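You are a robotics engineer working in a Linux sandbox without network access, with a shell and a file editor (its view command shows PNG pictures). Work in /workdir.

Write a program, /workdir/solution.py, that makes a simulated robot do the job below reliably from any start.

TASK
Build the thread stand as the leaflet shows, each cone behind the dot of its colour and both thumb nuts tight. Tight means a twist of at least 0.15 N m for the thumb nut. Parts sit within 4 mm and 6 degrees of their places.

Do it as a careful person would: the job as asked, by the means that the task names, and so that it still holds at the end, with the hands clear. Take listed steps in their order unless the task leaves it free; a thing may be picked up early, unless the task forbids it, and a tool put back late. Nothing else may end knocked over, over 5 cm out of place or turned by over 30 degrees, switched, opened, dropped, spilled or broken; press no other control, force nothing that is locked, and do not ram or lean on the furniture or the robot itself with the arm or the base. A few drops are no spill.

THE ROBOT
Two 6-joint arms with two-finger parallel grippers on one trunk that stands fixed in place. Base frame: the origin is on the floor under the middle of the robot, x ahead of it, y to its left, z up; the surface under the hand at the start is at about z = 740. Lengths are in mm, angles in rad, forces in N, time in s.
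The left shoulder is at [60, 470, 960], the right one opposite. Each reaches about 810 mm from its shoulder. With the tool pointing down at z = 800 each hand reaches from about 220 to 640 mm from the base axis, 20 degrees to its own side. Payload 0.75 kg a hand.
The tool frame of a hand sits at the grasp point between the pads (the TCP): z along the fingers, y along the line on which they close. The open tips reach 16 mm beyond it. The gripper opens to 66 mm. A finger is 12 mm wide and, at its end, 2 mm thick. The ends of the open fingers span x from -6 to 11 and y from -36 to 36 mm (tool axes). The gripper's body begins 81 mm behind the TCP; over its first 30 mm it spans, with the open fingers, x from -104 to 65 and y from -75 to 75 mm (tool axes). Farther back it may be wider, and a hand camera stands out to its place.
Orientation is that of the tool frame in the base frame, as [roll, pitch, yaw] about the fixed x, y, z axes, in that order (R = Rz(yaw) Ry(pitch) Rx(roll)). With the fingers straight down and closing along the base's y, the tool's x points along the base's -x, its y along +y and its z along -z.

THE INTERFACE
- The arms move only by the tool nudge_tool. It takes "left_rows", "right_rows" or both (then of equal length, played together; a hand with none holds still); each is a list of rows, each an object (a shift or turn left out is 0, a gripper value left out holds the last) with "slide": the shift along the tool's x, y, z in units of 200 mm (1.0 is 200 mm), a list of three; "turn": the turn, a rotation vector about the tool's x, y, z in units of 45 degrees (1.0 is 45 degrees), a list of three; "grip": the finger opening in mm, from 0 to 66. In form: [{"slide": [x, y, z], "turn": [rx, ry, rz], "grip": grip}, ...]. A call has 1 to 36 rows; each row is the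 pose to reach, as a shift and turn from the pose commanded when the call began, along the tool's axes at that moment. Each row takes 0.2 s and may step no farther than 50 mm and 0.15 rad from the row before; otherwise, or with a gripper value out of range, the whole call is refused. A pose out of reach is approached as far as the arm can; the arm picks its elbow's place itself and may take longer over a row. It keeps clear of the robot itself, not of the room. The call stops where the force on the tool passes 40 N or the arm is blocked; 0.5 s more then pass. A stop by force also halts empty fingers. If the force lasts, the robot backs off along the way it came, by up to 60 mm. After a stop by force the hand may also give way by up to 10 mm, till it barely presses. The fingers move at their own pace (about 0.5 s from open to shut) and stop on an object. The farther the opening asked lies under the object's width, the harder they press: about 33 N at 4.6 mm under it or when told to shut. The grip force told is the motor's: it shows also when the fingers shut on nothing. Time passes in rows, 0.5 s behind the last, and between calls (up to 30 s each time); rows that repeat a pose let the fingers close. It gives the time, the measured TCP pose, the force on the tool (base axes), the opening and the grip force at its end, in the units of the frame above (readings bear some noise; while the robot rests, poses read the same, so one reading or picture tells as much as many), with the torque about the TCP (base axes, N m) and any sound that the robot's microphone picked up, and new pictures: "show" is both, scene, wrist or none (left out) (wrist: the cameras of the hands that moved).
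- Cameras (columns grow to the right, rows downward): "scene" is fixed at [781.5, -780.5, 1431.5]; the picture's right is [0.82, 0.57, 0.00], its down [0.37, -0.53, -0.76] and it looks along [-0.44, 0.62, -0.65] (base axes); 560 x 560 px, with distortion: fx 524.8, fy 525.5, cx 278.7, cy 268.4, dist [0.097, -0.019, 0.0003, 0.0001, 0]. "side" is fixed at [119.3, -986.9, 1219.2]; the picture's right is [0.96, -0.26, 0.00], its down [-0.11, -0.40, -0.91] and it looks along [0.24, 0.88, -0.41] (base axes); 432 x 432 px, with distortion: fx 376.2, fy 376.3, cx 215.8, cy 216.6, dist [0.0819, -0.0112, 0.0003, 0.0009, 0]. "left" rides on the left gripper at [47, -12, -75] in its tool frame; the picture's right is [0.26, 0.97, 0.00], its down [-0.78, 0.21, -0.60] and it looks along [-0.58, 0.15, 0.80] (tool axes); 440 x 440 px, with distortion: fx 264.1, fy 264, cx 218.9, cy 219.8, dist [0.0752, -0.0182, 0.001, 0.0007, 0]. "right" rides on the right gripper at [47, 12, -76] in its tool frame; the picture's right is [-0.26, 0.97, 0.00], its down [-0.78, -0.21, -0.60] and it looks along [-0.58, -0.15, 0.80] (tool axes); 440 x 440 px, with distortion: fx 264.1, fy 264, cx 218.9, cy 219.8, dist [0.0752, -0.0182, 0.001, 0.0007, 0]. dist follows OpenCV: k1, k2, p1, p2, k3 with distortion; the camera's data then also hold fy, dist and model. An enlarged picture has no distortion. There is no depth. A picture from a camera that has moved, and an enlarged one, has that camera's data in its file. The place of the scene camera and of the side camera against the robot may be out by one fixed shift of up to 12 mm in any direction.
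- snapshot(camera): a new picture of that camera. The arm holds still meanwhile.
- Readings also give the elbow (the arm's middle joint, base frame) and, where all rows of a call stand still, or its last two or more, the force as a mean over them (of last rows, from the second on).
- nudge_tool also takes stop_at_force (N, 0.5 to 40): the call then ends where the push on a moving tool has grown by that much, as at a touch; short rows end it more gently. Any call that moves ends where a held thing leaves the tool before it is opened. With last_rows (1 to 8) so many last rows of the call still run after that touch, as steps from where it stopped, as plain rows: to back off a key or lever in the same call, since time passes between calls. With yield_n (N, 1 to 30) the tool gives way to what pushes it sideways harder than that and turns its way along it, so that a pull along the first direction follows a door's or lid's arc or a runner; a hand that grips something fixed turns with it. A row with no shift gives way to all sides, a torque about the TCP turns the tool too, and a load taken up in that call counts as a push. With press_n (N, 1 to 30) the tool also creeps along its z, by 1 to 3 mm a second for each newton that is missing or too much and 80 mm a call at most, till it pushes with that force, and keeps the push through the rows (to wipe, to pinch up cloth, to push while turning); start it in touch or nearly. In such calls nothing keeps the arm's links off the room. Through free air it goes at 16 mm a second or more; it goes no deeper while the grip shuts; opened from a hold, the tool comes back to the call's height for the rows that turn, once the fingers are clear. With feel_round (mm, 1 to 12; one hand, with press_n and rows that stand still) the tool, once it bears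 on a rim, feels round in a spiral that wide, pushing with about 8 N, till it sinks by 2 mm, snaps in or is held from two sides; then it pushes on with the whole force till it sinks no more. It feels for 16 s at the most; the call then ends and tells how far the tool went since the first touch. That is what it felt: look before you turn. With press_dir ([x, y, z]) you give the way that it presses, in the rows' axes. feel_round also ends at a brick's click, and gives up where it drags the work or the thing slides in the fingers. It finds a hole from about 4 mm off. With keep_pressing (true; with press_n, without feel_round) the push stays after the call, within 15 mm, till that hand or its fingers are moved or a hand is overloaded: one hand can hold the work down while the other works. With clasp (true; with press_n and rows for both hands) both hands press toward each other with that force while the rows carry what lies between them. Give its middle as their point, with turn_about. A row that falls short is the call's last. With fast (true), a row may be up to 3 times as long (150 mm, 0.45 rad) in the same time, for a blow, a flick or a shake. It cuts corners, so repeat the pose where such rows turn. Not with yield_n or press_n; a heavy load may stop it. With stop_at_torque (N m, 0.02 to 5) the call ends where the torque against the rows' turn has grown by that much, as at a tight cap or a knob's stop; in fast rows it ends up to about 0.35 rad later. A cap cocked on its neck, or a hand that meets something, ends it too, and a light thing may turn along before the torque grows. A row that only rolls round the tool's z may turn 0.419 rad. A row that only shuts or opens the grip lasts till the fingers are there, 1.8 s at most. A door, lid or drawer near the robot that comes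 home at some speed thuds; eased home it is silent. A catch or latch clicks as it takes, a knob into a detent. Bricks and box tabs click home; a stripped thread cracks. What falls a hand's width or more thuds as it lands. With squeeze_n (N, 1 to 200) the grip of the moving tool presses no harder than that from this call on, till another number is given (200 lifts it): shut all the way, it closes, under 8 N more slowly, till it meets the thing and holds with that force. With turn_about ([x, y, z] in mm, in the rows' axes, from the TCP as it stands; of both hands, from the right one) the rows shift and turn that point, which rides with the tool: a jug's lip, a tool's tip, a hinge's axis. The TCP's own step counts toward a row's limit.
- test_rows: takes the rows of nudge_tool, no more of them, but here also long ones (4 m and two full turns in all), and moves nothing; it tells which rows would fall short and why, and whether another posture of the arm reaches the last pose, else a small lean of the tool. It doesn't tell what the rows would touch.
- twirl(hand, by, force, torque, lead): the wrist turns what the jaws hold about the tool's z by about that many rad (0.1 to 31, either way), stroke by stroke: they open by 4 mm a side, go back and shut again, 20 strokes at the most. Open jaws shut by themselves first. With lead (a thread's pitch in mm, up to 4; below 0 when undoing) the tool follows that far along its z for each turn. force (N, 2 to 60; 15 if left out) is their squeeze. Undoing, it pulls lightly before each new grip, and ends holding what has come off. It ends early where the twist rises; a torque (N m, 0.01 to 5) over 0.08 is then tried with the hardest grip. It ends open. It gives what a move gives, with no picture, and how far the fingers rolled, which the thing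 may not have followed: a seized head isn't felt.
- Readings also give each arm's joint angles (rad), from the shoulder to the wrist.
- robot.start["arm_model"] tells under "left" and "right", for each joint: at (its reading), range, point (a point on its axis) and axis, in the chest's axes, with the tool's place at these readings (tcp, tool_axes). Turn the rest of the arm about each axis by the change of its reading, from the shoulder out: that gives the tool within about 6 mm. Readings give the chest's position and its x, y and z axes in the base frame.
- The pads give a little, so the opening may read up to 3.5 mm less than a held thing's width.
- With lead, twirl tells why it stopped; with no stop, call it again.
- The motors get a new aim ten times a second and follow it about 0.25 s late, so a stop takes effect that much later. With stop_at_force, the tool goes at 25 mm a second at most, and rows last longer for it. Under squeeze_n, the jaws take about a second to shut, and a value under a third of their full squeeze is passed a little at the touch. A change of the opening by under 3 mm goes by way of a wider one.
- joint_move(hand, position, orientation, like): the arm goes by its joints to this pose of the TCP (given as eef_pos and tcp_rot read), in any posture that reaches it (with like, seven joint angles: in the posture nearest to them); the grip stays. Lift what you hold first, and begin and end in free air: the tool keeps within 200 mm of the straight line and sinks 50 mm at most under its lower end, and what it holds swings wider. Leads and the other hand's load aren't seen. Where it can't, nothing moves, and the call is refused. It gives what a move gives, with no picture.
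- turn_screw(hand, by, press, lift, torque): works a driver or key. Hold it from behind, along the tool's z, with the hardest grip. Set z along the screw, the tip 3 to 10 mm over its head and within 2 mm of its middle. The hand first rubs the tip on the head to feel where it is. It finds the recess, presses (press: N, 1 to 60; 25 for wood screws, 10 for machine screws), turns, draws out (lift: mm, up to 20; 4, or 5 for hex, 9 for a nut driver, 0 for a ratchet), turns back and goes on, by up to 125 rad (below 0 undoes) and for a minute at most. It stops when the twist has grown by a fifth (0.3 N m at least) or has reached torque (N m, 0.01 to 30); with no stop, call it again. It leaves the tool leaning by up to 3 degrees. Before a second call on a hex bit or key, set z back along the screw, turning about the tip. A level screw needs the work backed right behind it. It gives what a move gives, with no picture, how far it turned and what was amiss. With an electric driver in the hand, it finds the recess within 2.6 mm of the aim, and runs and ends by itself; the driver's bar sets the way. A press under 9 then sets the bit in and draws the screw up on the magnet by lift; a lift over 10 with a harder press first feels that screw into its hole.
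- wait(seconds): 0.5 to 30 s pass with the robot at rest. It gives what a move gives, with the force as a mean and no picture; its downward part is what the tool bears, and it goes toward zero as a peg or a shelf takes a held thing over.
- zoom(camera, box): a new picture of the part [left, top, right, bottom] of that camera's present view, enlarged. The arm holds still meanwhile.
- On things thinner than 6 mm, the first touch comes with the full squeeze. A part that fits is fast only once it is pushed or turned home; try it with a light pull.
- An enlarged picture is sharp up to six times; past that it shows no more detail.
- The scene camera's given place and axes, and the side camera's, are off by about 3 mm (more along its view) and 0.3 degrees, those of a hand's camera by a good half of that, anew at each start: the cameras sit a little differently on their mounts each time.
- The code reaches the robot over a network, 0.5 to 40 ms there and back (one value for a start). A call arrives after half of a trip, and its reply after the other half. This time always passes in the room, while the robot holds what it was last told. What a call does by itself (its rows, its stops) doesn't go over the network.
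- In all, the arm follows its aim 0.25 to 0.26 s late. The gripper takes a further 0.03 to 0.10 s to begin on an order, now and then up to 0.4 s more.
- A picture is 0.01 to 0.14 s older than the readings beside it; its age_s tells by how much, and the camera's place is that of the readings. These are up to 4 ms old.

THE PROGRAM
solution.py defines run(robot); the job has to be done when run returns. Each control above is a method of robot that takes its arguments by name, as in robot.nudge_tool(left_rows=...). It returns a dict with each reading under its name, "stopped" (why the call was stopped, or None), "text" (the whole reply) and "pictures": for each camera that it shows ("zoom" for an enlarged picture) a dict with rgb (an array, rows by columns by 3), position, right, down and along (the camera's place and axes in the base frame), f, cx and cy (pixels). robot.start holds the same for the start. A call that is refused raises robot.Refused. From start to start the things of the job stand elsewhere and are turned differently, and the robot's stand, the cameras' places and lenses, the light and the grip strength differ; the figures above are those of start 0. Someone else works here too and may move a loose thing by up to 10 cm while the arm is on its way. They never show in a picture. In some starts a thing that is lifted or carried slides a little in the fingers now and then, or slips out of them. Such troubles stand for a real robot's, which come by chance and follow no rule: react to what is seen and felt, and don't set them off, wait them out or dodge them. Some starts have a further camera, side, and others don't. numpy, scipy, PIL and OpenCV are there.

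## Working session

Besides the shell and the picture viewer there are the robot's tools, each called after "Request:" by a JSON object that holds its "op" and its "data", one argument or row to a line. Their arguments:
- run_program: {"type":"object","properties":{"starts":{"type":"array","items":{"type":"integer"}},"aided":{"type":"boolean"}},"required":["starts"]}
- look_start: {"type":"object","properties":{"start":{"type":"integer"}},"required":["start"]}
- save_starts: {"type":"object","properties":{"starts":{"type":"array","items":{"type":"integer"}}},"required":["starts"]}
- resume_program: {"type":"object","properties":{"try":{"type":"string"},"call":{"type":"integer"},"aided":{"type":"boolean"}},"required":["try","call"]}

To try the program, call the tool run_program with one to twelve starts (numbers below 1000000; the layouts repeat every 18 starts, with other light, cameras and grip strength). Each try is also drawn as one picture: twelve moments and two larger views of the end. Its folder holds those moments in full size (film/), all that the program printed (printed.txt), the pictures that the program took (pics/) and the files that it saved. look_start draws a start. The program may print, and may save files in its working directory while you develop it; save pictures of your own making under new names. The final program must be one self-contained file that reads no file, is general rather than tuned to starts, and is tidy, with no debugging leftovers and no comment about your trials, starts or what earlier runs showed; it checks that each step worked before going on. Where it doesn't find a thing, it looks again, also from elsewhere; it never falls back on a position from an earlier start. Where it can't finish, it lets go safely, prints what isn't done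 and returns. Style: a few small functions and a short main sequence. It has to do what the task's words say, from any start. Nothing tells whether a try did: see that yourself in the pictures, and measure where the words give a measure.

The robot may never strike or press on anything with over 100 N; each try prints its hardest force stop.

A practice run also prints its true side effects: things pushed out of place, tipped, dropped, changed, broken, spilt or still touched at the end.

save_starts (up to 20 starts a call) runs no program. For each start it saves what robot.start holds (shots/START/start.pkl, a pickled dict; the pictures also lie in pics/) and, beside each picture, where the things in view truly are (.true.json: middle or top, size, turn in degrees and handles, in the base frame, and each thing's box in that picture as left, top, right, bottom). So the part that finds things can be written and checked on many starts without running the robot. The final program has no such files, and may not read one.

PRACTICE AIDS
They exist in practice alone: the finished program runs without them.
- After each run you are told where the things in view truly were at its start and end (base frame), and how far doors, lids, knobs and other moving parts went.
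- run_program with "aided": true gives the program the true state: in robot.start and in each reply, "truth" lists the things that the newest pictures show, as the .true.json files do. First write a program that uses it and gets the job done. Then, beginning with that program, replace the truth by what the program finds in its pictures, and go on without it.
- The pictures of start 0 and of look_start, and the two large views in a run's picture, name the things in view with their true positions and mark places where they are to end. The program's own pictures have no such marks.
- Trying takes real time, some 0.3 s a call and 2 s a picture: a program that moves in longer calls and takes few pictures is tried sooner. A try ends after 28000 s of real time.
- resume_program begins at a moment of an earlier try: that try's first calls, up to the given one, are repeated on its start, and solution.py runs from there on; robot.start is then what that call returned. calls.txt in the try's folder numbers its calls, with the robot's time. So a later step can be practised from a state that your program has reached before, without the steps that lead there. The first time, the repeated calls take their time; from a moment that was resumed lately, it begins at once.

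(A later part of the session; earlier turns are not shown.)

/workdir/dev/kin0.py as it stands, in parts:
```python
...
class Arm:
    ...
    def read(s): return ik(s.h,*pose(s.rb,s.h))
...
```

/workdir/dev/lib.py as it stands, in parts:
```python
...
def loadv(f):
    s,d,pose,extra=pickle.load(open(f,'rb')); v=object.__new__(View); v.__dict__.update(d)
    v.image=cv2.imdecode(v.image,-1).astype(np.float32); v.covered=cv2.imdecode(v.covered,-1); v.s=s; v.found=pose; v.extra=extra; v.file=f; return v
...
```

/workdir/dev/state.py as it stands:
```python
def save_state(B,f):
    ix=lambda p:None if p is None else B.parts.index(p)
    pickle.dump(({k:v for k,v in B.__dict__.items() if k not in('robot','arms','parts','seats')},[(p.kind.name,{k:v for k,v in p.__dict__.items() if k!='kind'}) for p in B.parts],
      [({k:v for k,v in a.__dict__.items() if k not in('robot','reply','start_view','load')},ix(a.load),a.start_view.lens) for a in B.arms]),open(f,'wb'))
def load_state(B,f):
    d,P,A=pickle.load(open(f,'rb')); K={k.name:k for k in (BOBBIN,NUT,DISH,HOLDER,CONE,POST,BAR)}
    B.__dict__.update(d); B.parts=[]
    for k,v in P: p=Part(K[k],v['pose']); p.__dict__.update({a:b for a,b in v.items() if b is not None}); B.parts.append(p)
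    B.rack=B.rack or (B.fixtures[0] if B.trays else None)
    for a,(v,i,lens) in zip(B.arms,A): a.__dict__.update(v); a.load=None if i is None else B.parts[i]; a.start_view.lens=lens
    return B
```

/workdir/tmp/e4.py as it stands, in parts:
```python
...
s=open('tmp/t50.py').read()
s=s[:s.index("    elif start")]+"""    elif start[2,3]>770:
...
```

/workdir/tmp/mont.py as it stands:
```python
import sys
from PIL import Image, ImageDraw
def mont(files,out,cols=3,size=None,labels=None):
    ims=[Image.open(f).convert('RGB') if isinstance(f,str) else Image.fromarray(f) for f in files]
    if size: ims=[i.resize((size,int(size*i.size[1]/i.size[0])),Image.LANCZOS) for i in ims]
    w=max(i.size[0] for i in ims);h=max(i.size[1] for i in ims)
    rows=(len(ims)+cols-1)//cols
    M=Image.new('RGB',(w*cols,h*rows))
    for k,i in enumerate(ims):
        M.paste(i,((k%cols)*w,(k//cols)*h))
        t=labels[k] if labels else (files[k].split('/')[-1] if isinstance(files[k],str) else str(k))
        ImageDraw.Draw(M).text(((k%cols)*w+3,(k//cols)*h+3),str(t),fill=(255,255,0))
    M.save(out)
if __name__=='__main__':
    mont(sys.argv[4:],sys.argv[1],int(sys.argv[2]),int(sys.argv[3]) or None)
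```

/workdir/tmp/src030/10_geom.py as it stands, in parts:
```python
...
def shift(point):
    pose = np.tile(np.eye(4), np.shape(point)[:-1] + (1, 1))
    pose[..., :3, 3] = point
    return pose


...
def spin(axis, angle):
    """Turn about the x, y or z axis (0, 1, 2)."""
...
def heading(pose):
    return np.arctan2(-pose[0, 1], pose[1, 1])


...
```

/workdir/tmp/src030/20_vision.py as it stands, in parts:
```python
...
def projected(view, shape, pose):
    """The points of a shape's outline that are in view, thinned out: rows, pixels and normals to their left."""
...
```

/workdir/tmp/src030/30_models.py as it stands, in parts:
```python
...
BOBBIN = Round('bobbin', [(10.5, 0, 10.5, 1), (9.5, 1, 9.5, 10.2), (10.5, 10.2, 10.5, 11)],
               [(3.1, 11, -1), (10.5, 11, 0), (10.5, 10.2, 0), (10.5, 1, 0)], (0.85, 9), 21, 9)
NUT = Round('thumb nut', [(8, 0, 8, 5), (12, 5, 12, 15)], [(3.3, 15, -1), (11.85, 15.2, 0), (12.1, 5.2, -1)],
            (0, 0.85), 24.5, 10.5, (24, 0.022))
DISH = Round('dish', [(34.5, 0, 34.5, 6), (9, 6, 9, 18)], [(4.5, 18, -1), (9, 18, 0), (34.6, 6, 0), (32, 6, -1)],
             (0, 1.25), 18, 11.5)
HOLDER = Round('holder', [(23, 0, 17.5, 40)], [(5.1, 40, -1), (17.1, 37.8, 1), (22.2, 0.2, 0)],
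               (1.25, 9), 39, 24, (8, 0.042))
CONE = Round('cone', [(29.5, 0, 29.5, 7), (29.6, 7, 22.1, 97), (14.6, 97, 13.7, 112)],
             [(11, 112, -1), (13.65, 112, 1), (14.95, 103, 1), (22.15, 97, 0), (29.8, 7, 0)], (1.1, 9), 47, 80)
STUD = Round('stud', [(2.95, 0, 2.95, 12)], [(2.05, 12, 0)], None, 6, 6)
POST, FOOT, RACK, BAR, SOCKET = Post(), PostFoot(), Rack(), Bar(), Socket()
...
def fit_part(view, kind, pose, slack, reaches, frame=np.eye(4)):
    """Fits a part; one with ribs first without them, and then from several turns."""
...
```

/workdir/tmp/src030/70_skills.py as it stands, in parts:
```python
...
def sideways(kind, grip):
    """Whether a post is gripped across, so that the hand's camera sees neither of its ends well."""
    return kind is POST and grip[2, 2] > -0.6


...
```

View /workdir/tmp/o.jpg

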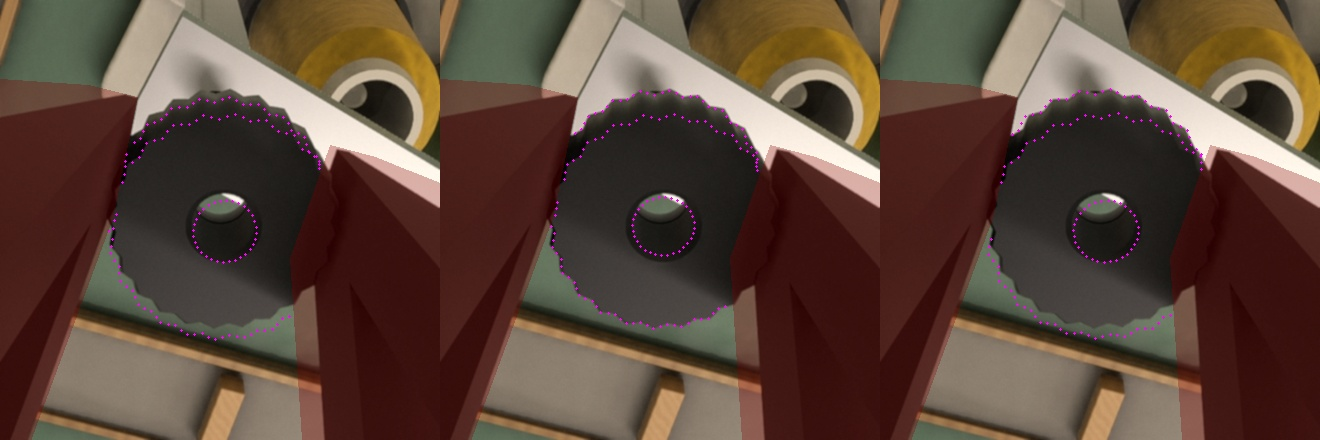

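```bash
cd /workdir && export OPENBLAS_NUM_THREADS=1; cat > tmp/t63.py <<'E'
exec(open('dev/lib.py').read())
K={k.name:k for k in (BOBBIN,NUT,DISH,HOLDER,CONE,POST,BAR,STUD,SOCKET)}
from collections import defaultdict
R=defaultdict(list)
for d in sorted(glob.glob('runs/'+sys.argv[1]+'*')):
    for l in open(d+'/out.txt'):
        w=l.split()
        if w[2]!='measure': continue
        name=w[3] if w[4] in('left','right') else w[3]+' '+w[4]
        if name not in K: continue
        v=loadv('%s/v%04d.pkl'%(d,int(w[0]))); kind=K[name]
        if not v.s.startswith('measure'): continue
        pose,tool,base,held,spread,rise=v.extra
        if sideways(kind,inv(pose)@tool): continue
        size=kind.height+kind.radius; tilt=.3+size/130; slack=[spread,spread,rise,tilt,tilt+200/(size+30)*held,5]
        e=projected(v,kind.outline,pose)[0]
        if len(e)<8: continue
        frame=shift(e[:,:3].mean(0)*[kind is BAR,0,1])@spin(2,heading(inv(pose)@tool))
        m=fit_part(v,kind,pose,slack,[14,10,6,4,3],frame); old=int(v.s.split('[')[0].split()[-1])
        R[name].append(m.count/max(old,1))
        if m.count>1.08*old and norm((m.pose-v.found)[:3,3])>1: print(d[5:],w[0],name,held,old,m.count,(v.found-pose)[:3,3].round(1),(m.pose-pose)[:3,3].round(1),flush=True)
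print({k:(len(v),int((np.array(v)>1.08).sum())) for k,v in R.items()})
E
(timeout 550 python3 tmp/t63.py 029 > tmp/a.txt & timeout 550 python3 tmp/t63.py 030 > tmp/b.txt; wait); tail -n 30 tmp/a.txt tmp/b.txt
```

```text
==> tmp/a.txt <==
029_start90 431 cone False 128 152 [ 1.1  0.1 -1.5] [ 0.6  1.2 -1.4]
029_start90 524 post False 113 127 [-0.4 -1.5 -0.2] [-1.8  0.3 -0.8]
029_start92 576 post False 123 135 [ 2.  -3.   0.1] [-1.3 -0.  -0.9]
029_start93 830 thumb nut False 107 116 [-0.5  0.4  2.7] [-0.6  0.3  1.2]
{'bobbin': (114, 2), 'dish': (448, 0), 'holder': (347, 0), 'cone': (359, 5), 'post': (188, 4), 'socket': (28, 0), 'guide bar': (168, 0), 'thumb nut': (483, 3), 'stud': (24, 0)}

==> tmp/b.txt <==
030_start109 1090 post False 64 77 [ 1.4  1.6 -0. ] [-1.   4.1 -5.7]
030_start110 1233 post False 109 119 [ 6.5 -5.3 -0.1] [-0.9 -1.7 -0.2]
030_start114 660 dish True 43 47 [ 0.2 -0.6 -1.4] [ 0.2 -0.9  0.3]
030_start115 1699 post False 63 69 [  7.5  -2.5 -11.5] [-1.   7.8  4.7]
030_start115 1727 post True 97 105 [-5.5  1.5 -0.7] [6.3 5.  3. ]
030_start117 1851 thumb nut False 82 89 [0.2 1.9 0.3] [-1.1  2.5  3.6]
{'bobbin': (113, 1), 'dish': (577, 1), 'holder': (391, 0), 'cone': (546, 2), 'post': (129, 4), 'socket': (16, 0), 'guide bar': (116, 0), 'thumb nut': (268, 1), 'stud': (12, 0)}
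```

```bash
cd /workdir && ls && wc -l src/*.py && cat dev/build.sh && cat tmp/sub.py && cat src/10_geom.py
```

```text
dev
pics
runs
shots
solution.py
src
start0
tmp
  131 src/10_geom.py
  226 src/20_vision.py
  368 src/30_models.py
  202 src/40_arm.py
  185 src/50_world.py
  195 src/60_plan.py
  504 src/70_skills.py
  127 src/80_main.py
 1938 total
#!/bin/bash
cd /workdir; cat src/*.py > solution.py; if [ -n "$1" ]; then cat dev/devhead.py dev/tail_$1.py >> solution.py; fi; python3 -c "import ast;ast.parse(open('solution.py').read())"
def sub(f,a,b):
    f='/workdir/'+f; s=open(f).read(); assert s.count(a)==1,(f,a[:60],s.count(a)); open(f,'w').write(s.replace(a,b))
def cut(f,a,b,new):
    f='/workdir/'+f; s=open(f).read(); i=s.index(a); j=s.index(b,i+1) if b else len(s); open(f,'w').write(s[:i]+new+s[j:])
G,M,A,W,P,S,N=['src/%s.py'%n for n in('10_geom','30_models','40_arm','50_world','60_plan','70_skills','80_main')]; V='src/20_vision.py'
"""Builds the thread stand in the leaflet's order.

Bobbin, dishes, holders, cones, posts, guide bar, thumb nuts. The hand cameras
find every part by fitting its outline, and the stand's base doubles as the
target on which both arms are calibrated. Lengths are in mm and angles in rad;
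a pose is a 4 x 4 matrix, and a part's frame sits in the middle of its foot.
"""
import itertools
from dataclasses import dataclass
from functools import partial

import cv2
import numpy as np
from numpy import pi, radians
from numpy.linalg import inv, norm
from scipy.ndimage import gaussian_filter1d
from scipy.spatial.transform import Rotation


class Trouble(Exception):
    """A step did not work."""


# ---------------------------------------------------------------- geometry

def shift(point):
    pose = np.tile(np.eye(4), np.shape(point)[:-1] + (1, 1))
    pose[..., :3, 3] = point
    return pose


def up(height):
    return shift(np.multiply.outer(height, [0, 0, 1]))


def spin(axis, angle):
    """Turn about the x, y or z axis (0, 1, 2)."""
    pose = np.tile(np.eye(4), np.shape(angle) + (1, 1))
    i, j = (axis + 1) % 3, (axis + 2) % 3
    pose[..., i, i] = pose[..., j, j] = np.cos(angle)
    pose[..., j, i] = np.sin(angle)
    pose[..., i, j] = -pose[..., j, i]
    return pose


def twist(step):
    """Pose from a shift and a rotation vector."""
    pose = shift(step[..., :3])
    pose[..., :3, :3] = Rotation.from_rotvec(step[..., 3:]).as_matrix()
    return pose


def untwist(pose):
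    return np.concatenate([pose[..., :3, 3], Rotation.from_matrix(pose[..., :3, :3]).as_rotvec()], -1)


def put(pose, points):
    """Points of a frame in its parent's frame."""
    points = np.asarray(points, float)
    if points.ndim == 1:
        return pose[..., :3, :3] @ points + pose[..., :3, 3]
    return points @ np.swapaxes(pose[..., :3, :3], -1, -2) + pose[..., None, :3, 3]


def between(start, end, spacing=15.0):
    """Poses on the straight way from one pose to another, without the first."""
    step = untwist(inv(start) @ end)
    count = int(max(norm(step[:3]), 150 * norm(step[3:])) / spacing) + 1
    return start @ twist(np.outer(np.arange(1, count + 1) / count, step))


def heading(pose):
    return np.arctan2(-pose[0, 1], pose[1, 1])


def slant(pose):
    return np.arccos(np.clip(pose[2, 2], -1, 1))


def apart(a, b):
    """Level distance between two poses."""
    return norm(a[..., :2, 3] - b[..., :2, 3], axis=-1)


def pointing(yaw, lean):
    """Fingers down; a negative lean swings the hand's camera over the fingertips."""
    return spin(2, yaw) @ spin(1, pi - np.asarray(lean))


# -------------------------------------------------------------- kinematics

SIDES = {'right': -1, 'left': 1}
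UPPER_ARM, FOREARM, HAND, ELBOW_BEND = 305.87, 300.0, 199.72, 0.196
JOINT_LIMITS = np.array([[-2.0, -1.5, 0.5, -2.6, 0.1, -2.97], [2.0, 1.205, 2.75, 2.6, 2.14, 2.97]])


def shoulder(side):
    return np.array([60.0, 470.0 * SIDES[side], 960.0])


def links(side, q):
    """Poses of elbow, wrist and tool."""
    elbow = shift(shoulder(side)) @ spin(2, q[..., 0]) @ spin(1, q[..., 1] + ELBOW_BEND) @ up(UPPER_ARM)
    wrist = elbow @ spin(1, q[..., 2] - ELBOW_BEND) @ up(FOREARM)
    return elbow, wrist, wrist @ spin(2, q[..., 3]) @ spin(1, q[..., 4]) @ spin(2, q[..., 5]) @ up(HAND)


def forward(side, q):
    return links(side, np.asarray(q))[2]


def inverse(side, tool):
    """Joint angles for tool poses; for one that is too far away, the elbow is stretched past its limit."""
    wrist = put(tool, [0, 0, -HAND]) - shoulder(side)
    span = norm(wrist, axis=-1)
    bend = np.arccos(np.clip((span ** 2 - UPPER_ARM ** 2 - FOREARM ** 2) / (2 * UPPER_ARM * FOREARM), -1, 0.965))
    waist = np.arctan2(wrist[..., 1], wrist[..., 0])
    lift = np.arccos(wrist[..., 2] / span) - np.arctan2(FOREARM * np.sin(bend), UPPER_ARM + FOREARM * np.cos(bend))
    rest = spin(1, -lift - bend) @ spin(2, -waist) @ tool
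    return np.stack([waist, lift - ELBOW_BEND, bend + ELBOW_BEND, np.arctan2(rest[..., 1, 2], rest[..., 0, 2]),
                     np.arccos(np.clip(rest[..., 2, 2], -1, 1)), np.arctan2(rest[..., 2, 1], -rest[..., 2, 0])], -1)


def weight_torque(q):
    """Torque of the arm's own weight on each joint, in N m."""
    nudged = np.asarray(q)[..., None, :] + np.vstack([np.zeros(6), 1e-4 * np.eye(6)])
    elbow, wrist, tool = links('right', nudged)
    energy = 9.81e-3 * (0.96 * elbow[..., 2, 3] + 0.43 * wrist[..., 2, 3] + 0.9 * put(tool, [-12, 0, -105])[..., 2])
    return (energy[..., :1] - energy[..., 1:]) / 1e-4
```

```bash
cd /workdir && cat src/20_vision.py src/30_models.py
```

```text
# ------------------------------------------------------------------ vision

class View:
    """An undistorted picture with the camera's place."""

    def __init__(self, picture):
        self.image = picture['rgb'].astype(np.float32)
        self.size = len(self.image)
        self.lens = np.array([[picture['f'], 0, picture['cx']], [0, picture['f'], picture['cy']], [0, 0, 1]])
        self.pose = shift(picture['position'])
        axes = np.array([picture['right'], picture['down'], picture['along']]).T
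        self.pose[:3, :3] = Rotation.from_matrix(axes).as_matrix()
        self.covered = np.zeros(self.image.shape[:2], np.uint8)
        self.joints = None

    def project(self, points):
        rays = put(inv(self.pose), points) @ self.lens.T
        return rays[..., :2] / np.maximum(rays[..., 2:], 1.0)

    def scale(self, point):
        """Pixels per mm at a point."""
        return self.lens[0, 0] / max(put(inv(self.pose), point)[2], 20.0)

    def sample(self, pixels, image=None):
        grid = np.clip(pixels, -9, 9999).astype(np.float32).reshape(len(pixels), -1, 2)
        image = self.image if image is None else image
        values = cv2.remap(image, grid, None, cv2.INTER_LINEAR, borderMode=cv2.BORDER_REPLICATE)
        return values.reshape(pixels.shape[:-1] + image.shape[2:])

    def shows(self, pixels):
        return (pixels.min(-1) > 3) & (pixels.max(-1) < self.size - 4) & (self.sample(pixels, self.covered) == 0)

    def without(self, bodies):
        """This view with convex bodies, given by their corners, masked out."""
        view = object.__new__(View)
        view.__dict__.update(self.__dict__, covered=self.covered.copy())
        for corners in bodies:
            ahead = corners[put(inv(self.pose), corners)[:, 2] > 8]
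            if len(ahead) > 2:
                cv2.fillConvexPoly(view.covered, cv2.convexHull(self.project(ahead).astype(np.int32)), 255)
        return view

    def plan(self, corner, size, step):
        """The picture as it falls on a level rectangle, and where that is seen."""
        camera = self.lens @ inv(self.pose)[:3]
        warp = np.c_[camera[:, :2] * step, camera @ np.r_[corner, 1]]
        size = tuple(int(n / step) for n in size)
        flags = cv2.WARP_INVERSE_MAP | cv2.INTER_LINEAR
        seen = cv2.warpPerspective(255 - self.covered, warp, size, flags=flags) == 255
        seen &= np.add.outer(warp[2, 1] * np.arange(size[1]), warp[2, 0] * np.arange(size[0])) + warp[2, 2] > 0
        return cv2.warpPerspective(self.image, warp, size, flags=flags), seen


# An outline is an array with one row for each edge point: place, direction and
# shade (1 if the picture is lighter to the left of the direction, -1 if darker).

def arc(centre, radius, shade, count=32, start=0.0, span=2 * pi):
    angle = start + (np.arange(count) + 0.5) / count * span
    cos, sin, zero = np.cos(angle), np.sin(angle), np.zeros(count)
    return np.c_[centre + radius * np.c_[cos, sin, zero], -sin, cos, zero, zero + shade]


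def ribbed(radius, z, ribs, depth):
    angle = np.arange(96) * pi / 48
    rim = radius * (1 + depth * np.cos(ribs * angle)) * np.exp(1j * angle)
    way = np.exp(1j * np.angle(np.roll(rim, -1) - np.roll(rim, 1)))
    return np.c_[rim.real, rim.imag, np.full(96, z), way.real, way.imag, np.zeros((96, 2))]


def line(start, end, shade, count):
    way = np.subtract(end, start)
    return np.c_[start + np.outer((np.arange(count) + 0.5) / count, way), np.tile([*way / norm(way), shade], (count, 1))]


def rectangle(centre, half_x, half_y, shade, spacing, corner=0.0):
    edges = []
    for k in range(4):
        a, b = (half_y, half_x) if k % 2 else (half_x, half_y)
        frame = shift(centre) @ spin(2, k * pi / 2)
        edges.append(line(*put(frame, [[a, corner - b, 0], [a, b - corner, 0]]), shade, int(2 * b / spacing)))
        if corner > 2:
            edges.append(arc(put(frame, [a - corner, b - corner, 0]), corner, shade, 5, k * pi / 2, pi / 2))
    return np.vstack(edges)


def flanks(solid, eye, shade, count):
    """The two silhouette lines of an upright frustum (x, y, r0, z0, r1, z1)."""
    x, y, r0, z0, r1, z1 = solid
    ratio = (r0 + (r1 - r0) * (eye[2] - z0) / (z1 - z0)) / max(np.hypot(eye[0] - x, eye[1] - y), 1e-6)
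    if abs(ratio) >= 1:
        return np.zeros((0, 7))
    edges = []
    for side in (1, -1):
        frame = shift([x, y, 0]) @ spin(2, np.arctan2(eye[1] - y, eye[0] - x) + side * np.arccos(ratio))
        edges.append(line(*put(frame, [[r0, 0, z0], [r1, 0, z1]])[::side], shade, count))
    return np.vstack(edges)


def facing(edges, eye):
    """Which points of a level, anticlockwise outline have their wall towards the eye."""
    return (eye[0] - edges[:, 0]) * edges[:, 4] > (eye[1] - edges[:, 1]) * edges[:, 3]


def unhidden(edges, eye, solids):
    """The edge points that no upright frustum hides from the eye."""
    x, y, r0, z0, r1, z1 = np.array(solids, float).T
    px, py, pz = edges[:, :3].T[..., None]
    dx, dy, dz = (eye - edges[:, :3]).T[..., None]
    enter, leave = np.sort([(z0 + 0.1 - pz) / dz, (z1 - 0.1 - pz) / dz], 0).clip(0, 1)
    slope = (r1 - r0) / (z1 - z0)
    radius, growth = r0 - 0.2 + slope * (pz - z0), slope * dz
    a = dx ** 2 + dy ** 2 - growth ** 2
    b = (px - x) * dx + (py - y) * dy - radius * growth
    c = (px - x) ** 2 + (py - y) ** 2 - radius ** 2
    t = np.array([enter, leave, np.clip(-b / np.maximum(a, 1e-9), enter, leave)])
    return edges[~((enter < leave) & (((a * t + 2 * b) * t + c).min(0) < 0)).any(1)]


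def projected(view, shape, pose):
    """The points of a shape's outline that are in view, thinned out: rows, pixels and normals to their left."""
    edges = shape(put(inv(pose), view.pose[:3, 3]))
    pixels = view.project(put(pose, edges[:, :3]))
    along = view.project(put(pose, edges[:, :3] + 0.1 * edges[:, 3:6])) - pixels
    normals = along[:, ::-1] * [1, -1] / (norm(along, axis=1, keepdims=True) + 1e-9)
    keep = np.unique(pixels // 3 @ [1, 1e4], return_index=True)[1]
    keep = keep[view.shows(pixels[keep])] if len(keep) else keep
    return edges[keep], pixels[keep], normals[keep]


def find_edges(view, pixels, normals, shades, reach):
    """The likeliest edge along each normal, and whether there is one."""
    across = np.arange(-reach - 3, reach + 3.1, 0.5)
    grid = (pixels[:, None, None] + across[:, None, None] * normals[:, None, None]
            + np.linspace(-2, 2, 4)[:, None] * (normals[:, ::-1] * [1, -1])[:, None, None])
    profile = 20 * np.sqrt(view.sample(grid).mean(2) + 4)
    slope = 2 * gaussian_filter1d(profile, 1.6, axis=1, order=1)
    strength = norm(slope, axis=2) * (slope.sum(2) * shades[:, None] >= 0)
    before, peak, after = strength[:, 5:-7], strength[:, 6:-6], strength[:, 7:-5]
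    merit = peak * (peak >= before) * (peak >= after) * np.exp(-(across[6:-6] / reach) ** 2)
    best = np.arange(len(pixels)), merit.argmax(1)
    fine = 0.25 * (before - after)[best] / np.minimum((before - 2 * peak + after)[best], -1e-6)
    found = pixels + (across[6:-6][best[1]] + fine.clip(-0.5, 0.5))[:, None] * normals
    return found, (merit[best] > 0) & (peak[best] > 4) & view.shows(found)


@dataclass
class Match:
    pose: np.ndarray
    share: float = 0.0      # of the outline in view, how much lies on an edge
    count: int = 0
    information: np.ndarray = None


def varied(pose, steps, frame):
    """A pose after small shifts and turns along a frame that rides with it."""
    return pose @ frame @ twist(steps) @ inv(frame)


def fit(view, shape, start, slack, reaches, frame=np.eye(4)):
    """Moves a shape onto the picture's edges; slack is the start's spread in mm and degrees."""
    prior = np.diag(np.r_[slack[:3], radians(slack[3:])] ** -2.0)
    probes = np.vstack([np.zeros(6), np.diag([1e-2] * 3 + [1e-4] * 3)])
    step = np.zeros(6)
    for reach in reaches:
        edges, pixels, normals = projected(view, shape, varied(start, step, frame))
        if len(edges) < 8:
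            return Match(start)
        found, good = find_edges(view, pixels, normals, edges[:, 6], reach)
        for _ in range(5):
            misses = ((view.project(put(varied(start, step + probes, frame), edges[:, :3])) - found) * normals).sum(-1)
            slopes = (misses[1:] - misses[0]) / probes.sum(0)[:, None]
            weights = good / (1 + (5 * misses[0] / reach) ** 2) / (reach / 4) ** 2
            information = (slopes * weights) @ slopes.T
            step -= np.linalg.solve(information + prior, (slopes * weights) @ misses[0] + prior @ step)
    close = good & (abs(misses[0]) < 0.4 * reaches[-1])
    return Match(varied(start, step, frame), close.mean(), int(close.sum()), information)


def best_of(view, shape, poses, blur=1.0):
    """Of poses that lie close to the first, the one whose outline follows the picture's edges best."""
    edges, _, normals = projected(view, shape, poses[0])
    if len(edges) < 8:
        return poses[0]
    image = cv2.GaussianBlur(20 * np.sqrt(view.image + 4), (0, 0), blur)
    pixels = view.project(put(poses, edges[:, :3]))
    across, along = (view.sample(pixels + blur * way, image) - view.sample(pixels - blur * way, image)
                     for way in (normals, normals[:, ::-1] * [1, -1]))
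    power, stray = (across ** 2).sum(-1), (along ** 2).sum(-1)
    merit = (power * (across.sum(-1) * edges[:, 6] >= 0) - stray) / (power + stray + 150)
    return poses[(merit * view.shows(pixels)).sum(1).argmax()]


def ring_response(image, seen, rings):
    """How well concentric circles (radius in pixels, shade) match around each pixel of a plan."""
    image = cv2.GaussianBlur(20 * np.sqrt(image + 4), (0, 0), 0.8)
    dx, dy = (cv2.Sobel(image, -1, *order, scale=1 / 4) for order in ((1, 0), (0, 1)))
    xx, xy, yy = (dx * dx).sum(2), (dx * dy).sum(2), (dy * dy).sum(2)
    gain = cv2.erode(seen.astype(np.float32), np.ones((5, 5))) / (xx + yy + 100)
    total = 0
    for radius, shade in rings:
        y, x = np.mgrid[-int(radius) - 2:int(radius) + 3, -int(radius) - 2:int(radius) + 3]
        band, angle = np.exp(-(np.hypot(x, y) - radius) ** 2), np.arctan2(y, x) * (1 if shade else 2)
        if shade:
            cos, sin = (-shade * d.sum(2) * np.sqrt(gain / 3) for d in (dx, dy))
        else:
            cos, sin = (xx - yy) * gain, 2 * xy * gain
        total += (cv2.filter2D(cos, -1, band * np.cos(angle)) + cv2.filter2D(sin, -1, band * np.sin(angle))) / band.sum()
    return total / len(rings)


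def best_rectangle(feature, corner, step, patches, spread):
    """Best level pose for patches (x, y, half x, half y, weight) on a plan, within so many degrees of crosswise."""
    half = int(max(np.hypot(abs(x) + a, abs(y) + b) for x, y, a, b, _ in patches) / step) + 2
    rows, columns = np.mgrid[-half:half + 1, -half:half + 1] * step
    results = []
    for yaw in radians(np.arange(-spread, spread + 1, 2) - 90):
        u, v = columns * np.cos(yaw) + rows * np.sin(yaw), rows * np.cos(yaw) - columns * np.sin(yaw)
        kernel = sum(weight * np.clip(np.minimum(a - abs(u - x), b - abs(v - y)) / step + 0.5, 0, 1)
                     for x, y, a, b, weight in patches)
        response = cv2.filter2D(feature.astype(np.float32), -1, kernel / kernel.clip(0).sum(),
                                borderType=cv2.BORDER_CONSTANT)
        _, merit, _, (column, row) = cv2.minMaxLoc(response)
        results.append((merit, shift(corner + step * np.array([column, row, 0])) @ spin(2, yaw)))
    return max(results, key=lambda result: result[0])[1]


# ------------------------------------------------------------------- parts

TABLE, PLATE, SPINDLE_TOP, PIN_TOP, SOCKET_TOP, POST_FOOT = 740.0, 16.0, 101.0, 36.0, 45.6, 16.0
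TRAY_FLOOR, TRAY_RIM, LEAFLET_SLOPE = 6.0, 12.0, radians(55)
SPINDLES = [(x, 11.0) for x in (109.5, 36.5, -36.5, -109.5)]
SOCKETS = [(160.0, 11.0), (-160.0, 11.0)]
PIN, DOT_ROW, PITCH = (0.0, -37.0), -40.0, 1.0
BASE_SOLIDS = ([(*at, 4, PLATE, 4, SPINDLE_TOP) for at in SPINDLES] + [(*PIN, 2.6, PLATE, 2.6, PIN_TOP)]
               + [(*at, 15, PLATE, 15, SOCKET_TOP) for at in SOCKETS])
HUES = {'red': 357, 'yellow': 44, 'green': 132, 'blue': 228}


def box(pose, half_x, half_y, low, high, corner=0.0):
    """A body with rounded upright edges: its middle's pose, its half sizes and the rounding."""
    return pose @ up((low + high) / 2), np.array([half_x, half_y, (high - low) / 2]), corner


def corners(body, margin=0.0):
    pose, half, corner = body
    ring = arc((0, 0, 0), 1.03, 0, 12)[:, :2]
    ring = np.sign(ring) * (half[:2] - corner) + ring * (corner + margin)
    return put(pose, [(*xy, side * (half[2] + margin)) for xy in ring for side in (1, -1)])


def block_outline(eye, half_x, half_y, low, high, spacing):
    top, foot = (rectangle((0, 0, z), half_x, half_y, 0, spacing, 1.0) for z in (high, low))
    edges = [top[facing(top, eye) | (eye[2] > high)], foot[facing(foot, eye)]]
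    for i, j in itertools.product((1, -1), repeat=2):
        if i * eye[0] > half_x or j * eye[1] > half_y:
            edges.append(line((i * half_x, j * half_y, low), (i * half_x, j * half_y, high), 0, int(high - low) // 6))
    return np.vstack(edges)


def grips(height, leans, depth=10.0):
    """Tool poses that take a part at a height on its axis, so far beyond the TCP."""
    return up(height) @ pointing(0, radians(leans)) @ up(-depth)


class Round:
    """A kind of turned part. It is made of frustums (r0, z0, r1, z1) and shows circles (radius, z, shade),
    the top face's two first; all but the first may have ribs (number, share of the radius). Tone is the
    range of the top face's brightness against the ground, width what the fingers span at the grip's height."""
    turns = spin(2, radians(np.arange(0, 360, 15)))

    def __init__(self, name, solids, rings, tone, width, grip, ribs=(0, 0)):
        self.name, self.rings, self.tone, self.width, self.ribs = name, rings, tone, width, ribs
        self.grips = grips(grip, [0, -10, 10, -20, 20, -30, 30, -40, 40, -50, 50, -60, 60, -70, 72, 84])
        self.height, self.radius = solids[-1][3], max(solid[0] for solid in solids)
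        self.solids = np.array([(0, 0, *solid) for solid in solids], float)
        self.solids[:, 2::2] *= 1 - 2 * ribs[1]
        self.spheres, self.bodies = [], []
        for r0, z0, r1, z1 in solids:
            cuts = np.linspace((r0, z0), (r1, z1), 2 + int(r0 - r1) // 2)
            for (radius, low), (_, high) in zip(cuts, cuts[1:]):
                self.bodies.append(box(np.eye(4), radius, radius, low, high, radius))
                self.spheres.append((0, 0, high, radius))

    def outline(self, eye, relief=1):
        edges = [arc((0, 0, z), radius, shade) for radius, z, shade in self.rings]
        if self.ribs[0]:
            edges[1:] = [ribbed(radius, z, self.ribs[0], relief * self.ribs[1]) for radius, z, _ in self.rings[1:]]
        else:
            edges += [flanks(solid, eye, 0, int(solid[5] - solid[3]) // 4) for solid in self.solids]
        return unhidden(np.vstack(edges), eye, self.solids)


class Post:
    name, height, radius, width, ribs = 'post', 220.0, 8.5, 12.0, (0, 0)
    solids = np.array([(0, 0, 6, 0, 6, 200)])
    bodies = [box(np.eye(4), 6, 6, 0, 200), box(np.eye(4), 3, 3, 200, 220, 3)]
    spheres = [(0, 0, z, 10) for z in range(5, 200, 15)]
    turns = spin(2, radians([0, 90, 180, 270]))
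    grips = np.vstack([grips(180, [0, -7, 7, 14, -14]), grips(102, [-75, -90, 75, -60, 60]), grips(102, [-80, 80], 13)])

    @staticmethod
    def outline(eye):
        stud = (0, 0, 2.95, 200, 2.95, 218.8)
        edges = [block_outline(eye, 5.9, 5.9, 0.2, 199.75, 1.0), flanks(stud, eye, 0, 10),
                 arc((0, 0, 200), 2.95, 0, 16), arc((0, 0, 220), 1.8, 0, 16)]
        return unhidden(np.vstack(edges), eye, [stud])


class PostFoot:
    name, height, radius, ribs = 'post foot', 25.0, 8.5, (0, 0)

    @staticmethod
    def outline(eye):
        edges = block_outline(eye, 5.9, 5.9, 0.2, 26, 0.7)
        return edges[edges[:, 2] < 25]


class Rack:
    """The wooden block, in the frame of a post that stands in it."""
    name, height, radius, ribs = 'rack', 27.0, 18.0, (0, 0)

    def outline(self, eye):
        block = block_outline(eye + [50, 0, 0], 75, 18, 0, self.height, 1.5)
        block[:, 0] -= 50
        return unhidden(np.vstack([block, arc((0, 0, self.height), 8.9, -1)]), eye, [(0, 0, 7.5, 25, 7.5, 200)])


class Bar:
    name, height, radius, width, ribs = 'guide bar', 8.0, 172.0, 22.0, (0, 0)
    bodies = [box(np.eye(4), 172, 11, 0, 8)]
    spheres = [(x, 0, 4, 13) for x in range(-165, 166, 15)]
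    turns = spin(2, radians([0, 180]))
    styles = np.array([*itertools.product((0, 6, -6, 12, -12, 20, -20), (25, 35, 15, 45, 5), (7, 10, 13, 15))])
    grips = np.array([shift([-140, 0, 4]) @ spin(0, radians(roll)) @ grips(0, lean, depth) for roll, lean, depth in styles])
    demerits = abs(styles - styles[0]) ** [1, 2, 2] @ [1, 0.02, 0.8]

    @staticmethod
    def outline(eye):
        edges = [block_outline(eye, 172, 11, 0, 8, 4)] + [arc((x, 0, 8), 4, 0, 24) for x, _ in SOCKETS]
        return np.vstack(edges + [arc((x, 0, 8), 7.25, 0, 20) for x, _ in SPINDLES])


class Socket:
    name, height, radius, width, ribs = 'socket', SOCKET_TOP, 15.0, 22.0, (0, 0)
    turns, grips = Post.turns, grips(34, [0, -15, 15, -30, 30, -45, 45])

    @staticmethod
    def outline(eye):
        mouth = rectangle((0, 0, SOCKET_TOP - 0.5), 6.6, 6.6, -1, 1, 1.5)
        return np.vstack([block_outline(eye, 10.9, 10.9, PLATE, SOCKET_TOP - 0.3, 1.5), mouth])


BOBBIN = Round('bobbin', [(10.5, 0, 10.5, 1), (9.5, 1, 9.5, 10.2), (10.5, 10.2, 10.5, 11)],
               [(3.1, 11, -1), (10.5, 11, 0), (10.5, 10.2, 0), (10.5, 1, 0)], (0.85, 9), 21, 9)
NUT = Round('thumb nut', [(8, 0, 8, 5), (12, 5, 12, 15)], [(3.3, 15, -1), (11.85, 15.2, 0), (12.1, 5.2, -1)],
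            (0, 0.85), 24.5, 10.5, (24, 0.022))
DISH = Round('dish', [(34.5, 0, 34.5, 6), (9, 6, 9, 18)], [(4.5, 18, -1), (9, 18, 0), (34.6, 6, 0), (32, 6, -1)],
             (0, 1.25), 18, 11.5)
HOLDER = Round('holder', [(23, 0, 17.5, 40)], [(5.1, 40, -1), (17.1, 37.8, 1), (22.2, 0.2, 0)],
               (1.25, 9), 39, 24, (8, 0.042))
CONE = Round('cone', [(29.5, 0, 29.5, 7), (29.6, 7, 22.1, 97), (14.6, 97, 13.7, 112)],
             [(11, 112, -1), (13.65, 112, 1), (14.95, 103, 1), (22.15, 97, 0), (29.8, 7, 0)], (1.1, 9), 47, 80)
STUD = Round('stud', [(2.95, 0, 2.95, 12)], [(2.05, 12, 0)], None, 6, 6)
POST, FOOT, RACK, BAR, SOCKET = Post(), PostFoot(), Rack(), Bar(), Socket()


@dataclass(eq=False)
class Part:
    kind: object
    pose: np.ndarray
    colour: str = None
    seated: bool = False

    def __post_init__(self):
        self.home = self.pose       # where it last rested

    @property
    def bodies(self):
        return [(self.pose @ pose, half, corner) for pose, half, corner in self.kind.bodies]

    @property
    def top(self):
        return put(self.pose, [0, 0, self.kind.height])


def base_outline(eye):
    rim = rectangle((0, 0, 0), 177, 55, 1, 7, 14.4)
    rim[:, 2] = np.where(facing(rim, eye), PLATE - 11.8, PLATE - 1.1)
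    edges = [rim] + [arc((x, DOT_ROW, PLATE + 0.2), 7.25, -1, 20) for x, _ in SPINDLES]
    edges += [flanks((x, y, 3.95, PLATE + 4, 3.95, SPINDLE_TOP - 5), eye, 0, 10) for x, y in SPINDLES]
    edges += [rectangle((x, y, SOCKET_TOP), 6.4, 6.4, -1, 3, 1.5) for x, y in SOCKETS]
    return unhidden(np.vstack(edges), eye, BASE_SOLIDS)


def colour_at(view, points):
    """Median colour of those points that are in view, or None."""
    pixels = view.project(points)
    shown = view.shows(pixels)
    return np.median(view.sample(pixels)[shown], 0) if shown.mean() > 0.3 else None


def colour_name(rgb):
    if rgb is None or np.ptp(rgb) < 0.25 * rgb.max():
        return None
    hue = cv2.cvtColor(np.float32([[rgb]]), cv2.COLOR_RGB2HSV)[0, 0, 0]
    return min(HUES, key=lambda name: abs((hue - HUES[name] + 180) % 360 - 180))


def dot_colours(view, base):
    white = colour_at(view, put(base, line((-150, -20, PLATE), (150, -20, PLATE), 0, 30)[:, :3]))
    dots = [colour_at(view, put(base, arc((x, DOT_ROW, PLATE), 3, 0, 8)[:, :3])) for x, _ in SPINDLES]
    return [None if dot is None or white is None else colour_name(dot / white) for dot in dots]


def greenness(image):
    return (2 * image[..., 1] - image[..., 0] - image[..., 2]) / (image.sum(-1) + 10)


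def find_base(view, cargo, last):
    """The base in a wide view: a pale plate on the green mat, which may bear bodies given by their corners."""
    corner = np.array([200, -350, TABLE + PLATE])
    image, seen = view.plan(corner, (450, 800), 4)
    pose = best_rectangle((2 * pale(image) - 1) * seen, corner, 4, [(0, 0, 177, 55, 3), (0, 0, 197, 75, -2)], 44)
    matches = []
    for start in (pose, pose @ spin(2, pi), last):
        for slack, reaches in (([20, 20, 20, 4, 4, 4], [20, 14, 9]), ([8, 8, 8, 2, 2, 2], [9, 5, 3, 2])):
            match = fit(view.without([put(start, body) for body in cargo]), base_outline, start, slack, reaches)
            start = match.pose
        matches.append(match)
    return max(matches, key=lambda match: match.count)


def wooden(image):
    red, green, blue = image.transpose(2, 0, 1)
    return (red > 1.15 * green) & (green > 1.22 * blue) & (green < 2.2 * blue)


def pale(image):
    return (greenness(image) < 0.07) & (image.mean(2) > 0.5 * np.percentile(image, 97))


def pink(image):
    red, green, blue = image.transpose(2, 0, 1)
    return (red > 1.3 * green) & (blue > 0.97 * green) & (red < 2.2 * green)


def find_pattern(views, test, corner, size, step, patches, spread=36):
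    """The pose at which weighted patches best cover what passes a colour test."""
    plans = [view.plan(corner, size, step) for view in views]
    feature = sum(test(image) * seen for image, seen in plans) / np.maximum(sum(seen for _, seen in plans), 1)
    return best_rectangle(feature, corner, step, patches, spread)


def best_fit(views, shape, pose, slack, reaches):
    return max((fit(view, shape, pose, slack, reaches) for view in views), key=lambda match: match.count)


def find_tray(views, side):
    corner = (170, 340 * SIDES[side] - 300, TABLE + TRAY_RIM)
    patches = [(0, 0, 123, 165, -0.3), (0, 0, 118, 160, 1.3), (0, 0, 112, 154, -1.3), (0, 0, 107, 149, 0.3)]
    pose = find_pattern(views, wooden, corner, (560, 600), 2, patches, 90) @ up(-TRAY_RIM)
    rims = np.vstack([rectangle((0, 0, TRAY_RIM), 118, 160, 1, 8), rectangle((0, 0, TRAY_RIM), 113, 155, -1, 8)])
    return best_fit(views, lambda eye: rims, pose, [3, 3, 0.01, 0.01, 0.01, 1], [3, 2, 2]).pose


def find_wall(views):
    """The frame of the mat's left edge, with x towards the mat."""
    return find_pattern(views, lambda image: greenness(image) > 0.1, (300, 450, TABLE), (450, 500), 5,
                        [(20, 0, 20, 150, 1), (-40, 0, 40, 150, -1)])


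def find_leaflet(views):
    """The frame of the leaning sheet's middle."""
    patches = [(0, 0, 210, 40, 2), (0, -12, 235, 52, -1)]
    pose = find_pattern(views, pale, (500, -400, TABLE + 10), (350, 900), 5, patches)
    pose = pose @ shift([0, -40, 0]) @ spin(0, LEAFLET_SLOPE) @ shift([0, 148.5, 0])
    sheet = rectangle((0, 0, 0), 210, 148.5, 1, 10)
    return best_fit(views, lambda eye: sheet, pose, [10, 10, 10, 0.3, 2, 2], [14, 9, 5, 3]).pose


def clearest(views, kind, pose, count):
    return sorted(views, key=lambda view: len(projected(view, kind.outline, pose)[0]))[-count:]


def cross_check(views, kind, pose, slack, reaches):
    """Fits a part in five views by turns; the share is their median."""
    shares = []
    for view in clearest(views, kind, pose, 5) * 2:
        match = fit(view, kind.outline, pose, slack, reaches, up(kind.height / 2))
        shares.append(match.share * (match.count > 40))
        pose = match.pose if shares[-1] > 0.45 else pose
    log('cross', kind.name, shares[-5:], pose[:3, 3], np.degrees(slant(pose)), view=view, shape=kind.outline, pose=pose) if max(shares) else None
    return Match(pose, np.median(shares[-5:]))


def find_rack(views, trays):
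    """The frame of the posts' rack, which is fixed at one end of a tray."""
    def share(rack):
        return cross_check(views, RACK, rack @ shift([50, 0, TRAY_FLOOR]), [2, 2, 0.1, 0.1, 0.1, 1], [5, 3, 2]).share

    return max((tray @ spin(2, yaw) @ shift([0, 118, 0]) for tray in trays for yaw in (0, pi)), key=share)


def find_bar(views):
    """The guide bar by its eyelets: level on its blocks, or else lying lower."""
    patches = [(x, 0, size, size, weight) for x, _ in SPINDLES for size, weight in ((7, 1.3), (14, -0.3))]
    best = Match(None, -1)
    for height, play in ((28, 0.01), (22, 2), (10, 2)):
        pose = find_pattern(views, pink, (170, -350, TABLE + height), (450, 800), 2.5, patches) @ up(-BAR.height)
        match = cross_check(views, BAR, pose, [4, 4, play, play / 2, play, 2], [7, 5, 3])
        best = match if match.share > best.share + 0.1 and match.pose[2, 3] < pose[2, 3] + 5 else best
        if best.share > 0.7:
            break
    return best


def fit_part(view, kind, pose, slack, reaches, frame=np.eye(4)):
    """Fits a part; one with ribs first without them, and then from several turns."""
    starts = [pose]
    if kind.ribs[0]:
        smooth = fit(view, lambda eye: kind.outline(eye, 0), pose, [*slack[:5], 0.01], reaches[:1] * 3, frame).pose
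        starts, reaches = [pose, *(smooth @ spin(2, np.arange(3) * 2 * pi / 3 / kind.ribs[0]))], reaches[-3:]
    return max((fit(view, kind.outline, start, slack, reaches, frame) for start in starts), key=lambda match: match.count)


def seek_part(view, kind, pose, slack, yaw):
    """Fits a part from where it should be and from the likeliest poses ever farther off; slack is turned by yaw."""
    edges = projected(view, kind.outline, pose)[0]
    if len(edges) < 8:
        return Match(pose)
    middle = edges[:, :3].mean(0) * [kind is BAR, 0, 1]
    frame, blur = shift(middle) @ spin(2, yaw), max(1.5, slack[0] * view.scale(put(pose, middle)) / 9)
    best, random = fit_part(view, kind, pose, slack, [4, 3, 3], frame), np.random.default_rng(0)
    for size, reaches in zip((1, 0.6, 1, 2, 2, 3, 3, 3), itertools.cycle(([14, 10, 6, 4, 3], [6, 4, 3, 3]))):
        start = pose
        for span in (size, size / 3):
            steps = random.uniform(-span, span, (600, 6)) * np.r_[slack[:3], radians(slack[3:])] * [1, 1, 2, 1, 2, 0]
            start = best_of(view, kind.outline, varied(start, np.vstack([np.zeros(6), steps]), frame),
                            max(1.2, blur * span ** 0.7))
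        match = fit_part(view, kind, start, slack, reaches, frame)
        best = match if match.count > (1 + 0.08 * size) * best.count else best
        if best.share > 0.9 - 0.15 * min(size, 2):
            break
    return best


def looks_right(view, kind, pose):
    """Whether the top face has this kind's brightness and no colour."""
    face = colour_at(view, put(pose, arc((0, 0, kind.height), (kind.rings[0][0] + kind.rings[1][0]) / 2, 0)[:, :3]))
    ground = colour_at(view, put(pose, arc((0, 0, 0), kind.radius + 14, 0)[:, :3]))
    if face is None or ground is None:
        return False
    return kind.tone[0] < face.sum() / (ground.sum() + 1) < kind.tone[1] and np.ptp(face) < 0.33 * face.max()


def find_round(view, kind, corner, size):
    """Upright parts of a kind in a level rectangle of the table."""
    step = min(kind.rings[1][0] / 8, (kind.rings[1][0] - kind.rings[0][0]) / 2.6)
    corner = np.array([*corner, TABLE + 3 + kind.height])
    image, seen = view.plan(corner, size, step)
    if not seen.any():
        return []
    left, top, width, height = cv2.boundingRect(seen.astype(np.uint8))
    window = np.s_[top:top + height, left:left + width]
    response = ring_response(image[window], seen[window], [(radius / step, shade) for radius, _, shade in kind.rings[:2]])
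    peaks = np.argwhere((response > 0.42) & (response == cv2.dilate(response, np.ones((15, 15)))))
    matches = []
    for row, column in sorted(peaks, key=lambda peak: -response[tuple(peak)])[:10]:
        pose = shift(corner + [step * (left + column), step * (top + row), -kind.height])
        match = fit_part(view, kind, pose, [3, 3, 3, 0.01, 0.01, 5], [4, 3, 2])
        if match.share > 0.55 and match.count > 28 and looks_right(view, kind, match.pose):
            matches.append(match)
    return matches


def find_fallen(views, kind, spot):
    """The best match for a part that stands askew or lies on its side close to a spot of the floor."""
    (_, _, r0, z0, r1, z1), middle = max(kind.solids, key=lambda solid: solid[5] - solid[3]), up(kind.height / 2)
    lying = Round.turns @ up((r0 + r1) / 2) @ spin(1, pi / 2 + (r0 - r1) / (z1 - z0)) @ inv(middle)
    rests = [np.eye(4), *Round.turns[::4] @ up(0.15 * kind.radius) @ spin(1, 0.15), *lying]
    around = shift([(0, 0, 0), *itertools.product(range(-24, 25, 4), range(-24, 25, 4), [0])]) @ spot
    slack, reaches = [5, 5, 5, 6, 6, 5], [12, 8, 5, 3]
    matches = [fit(view, kind.outline, best_of(view, kind.outline, around @ rest, 2.5), slack, reaches, middle)
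               for view in clearest(views, kind, spot @ rests[-1], 2) for rest in rests]
    return cross_check(views, kind, max(matches, key=lambda match: match.count).pose, slack, reaches)


def find_ends(views, pose):
    """The best of a lying post's poses along its own axis, either way round."""
    poses = (pose @ up(110) @ spin(1, [0, pi])[:, None] @ up(np.arange(-222, 3, 8))).reshape(-1, 4, 4)
    matches = (cross_check(views, POST, pose, [1, 1, 4, 1, 1, 1], [10, 5, 3]) for pose in poses)
    return max(matches, key=lambda match: match.share).pose
```

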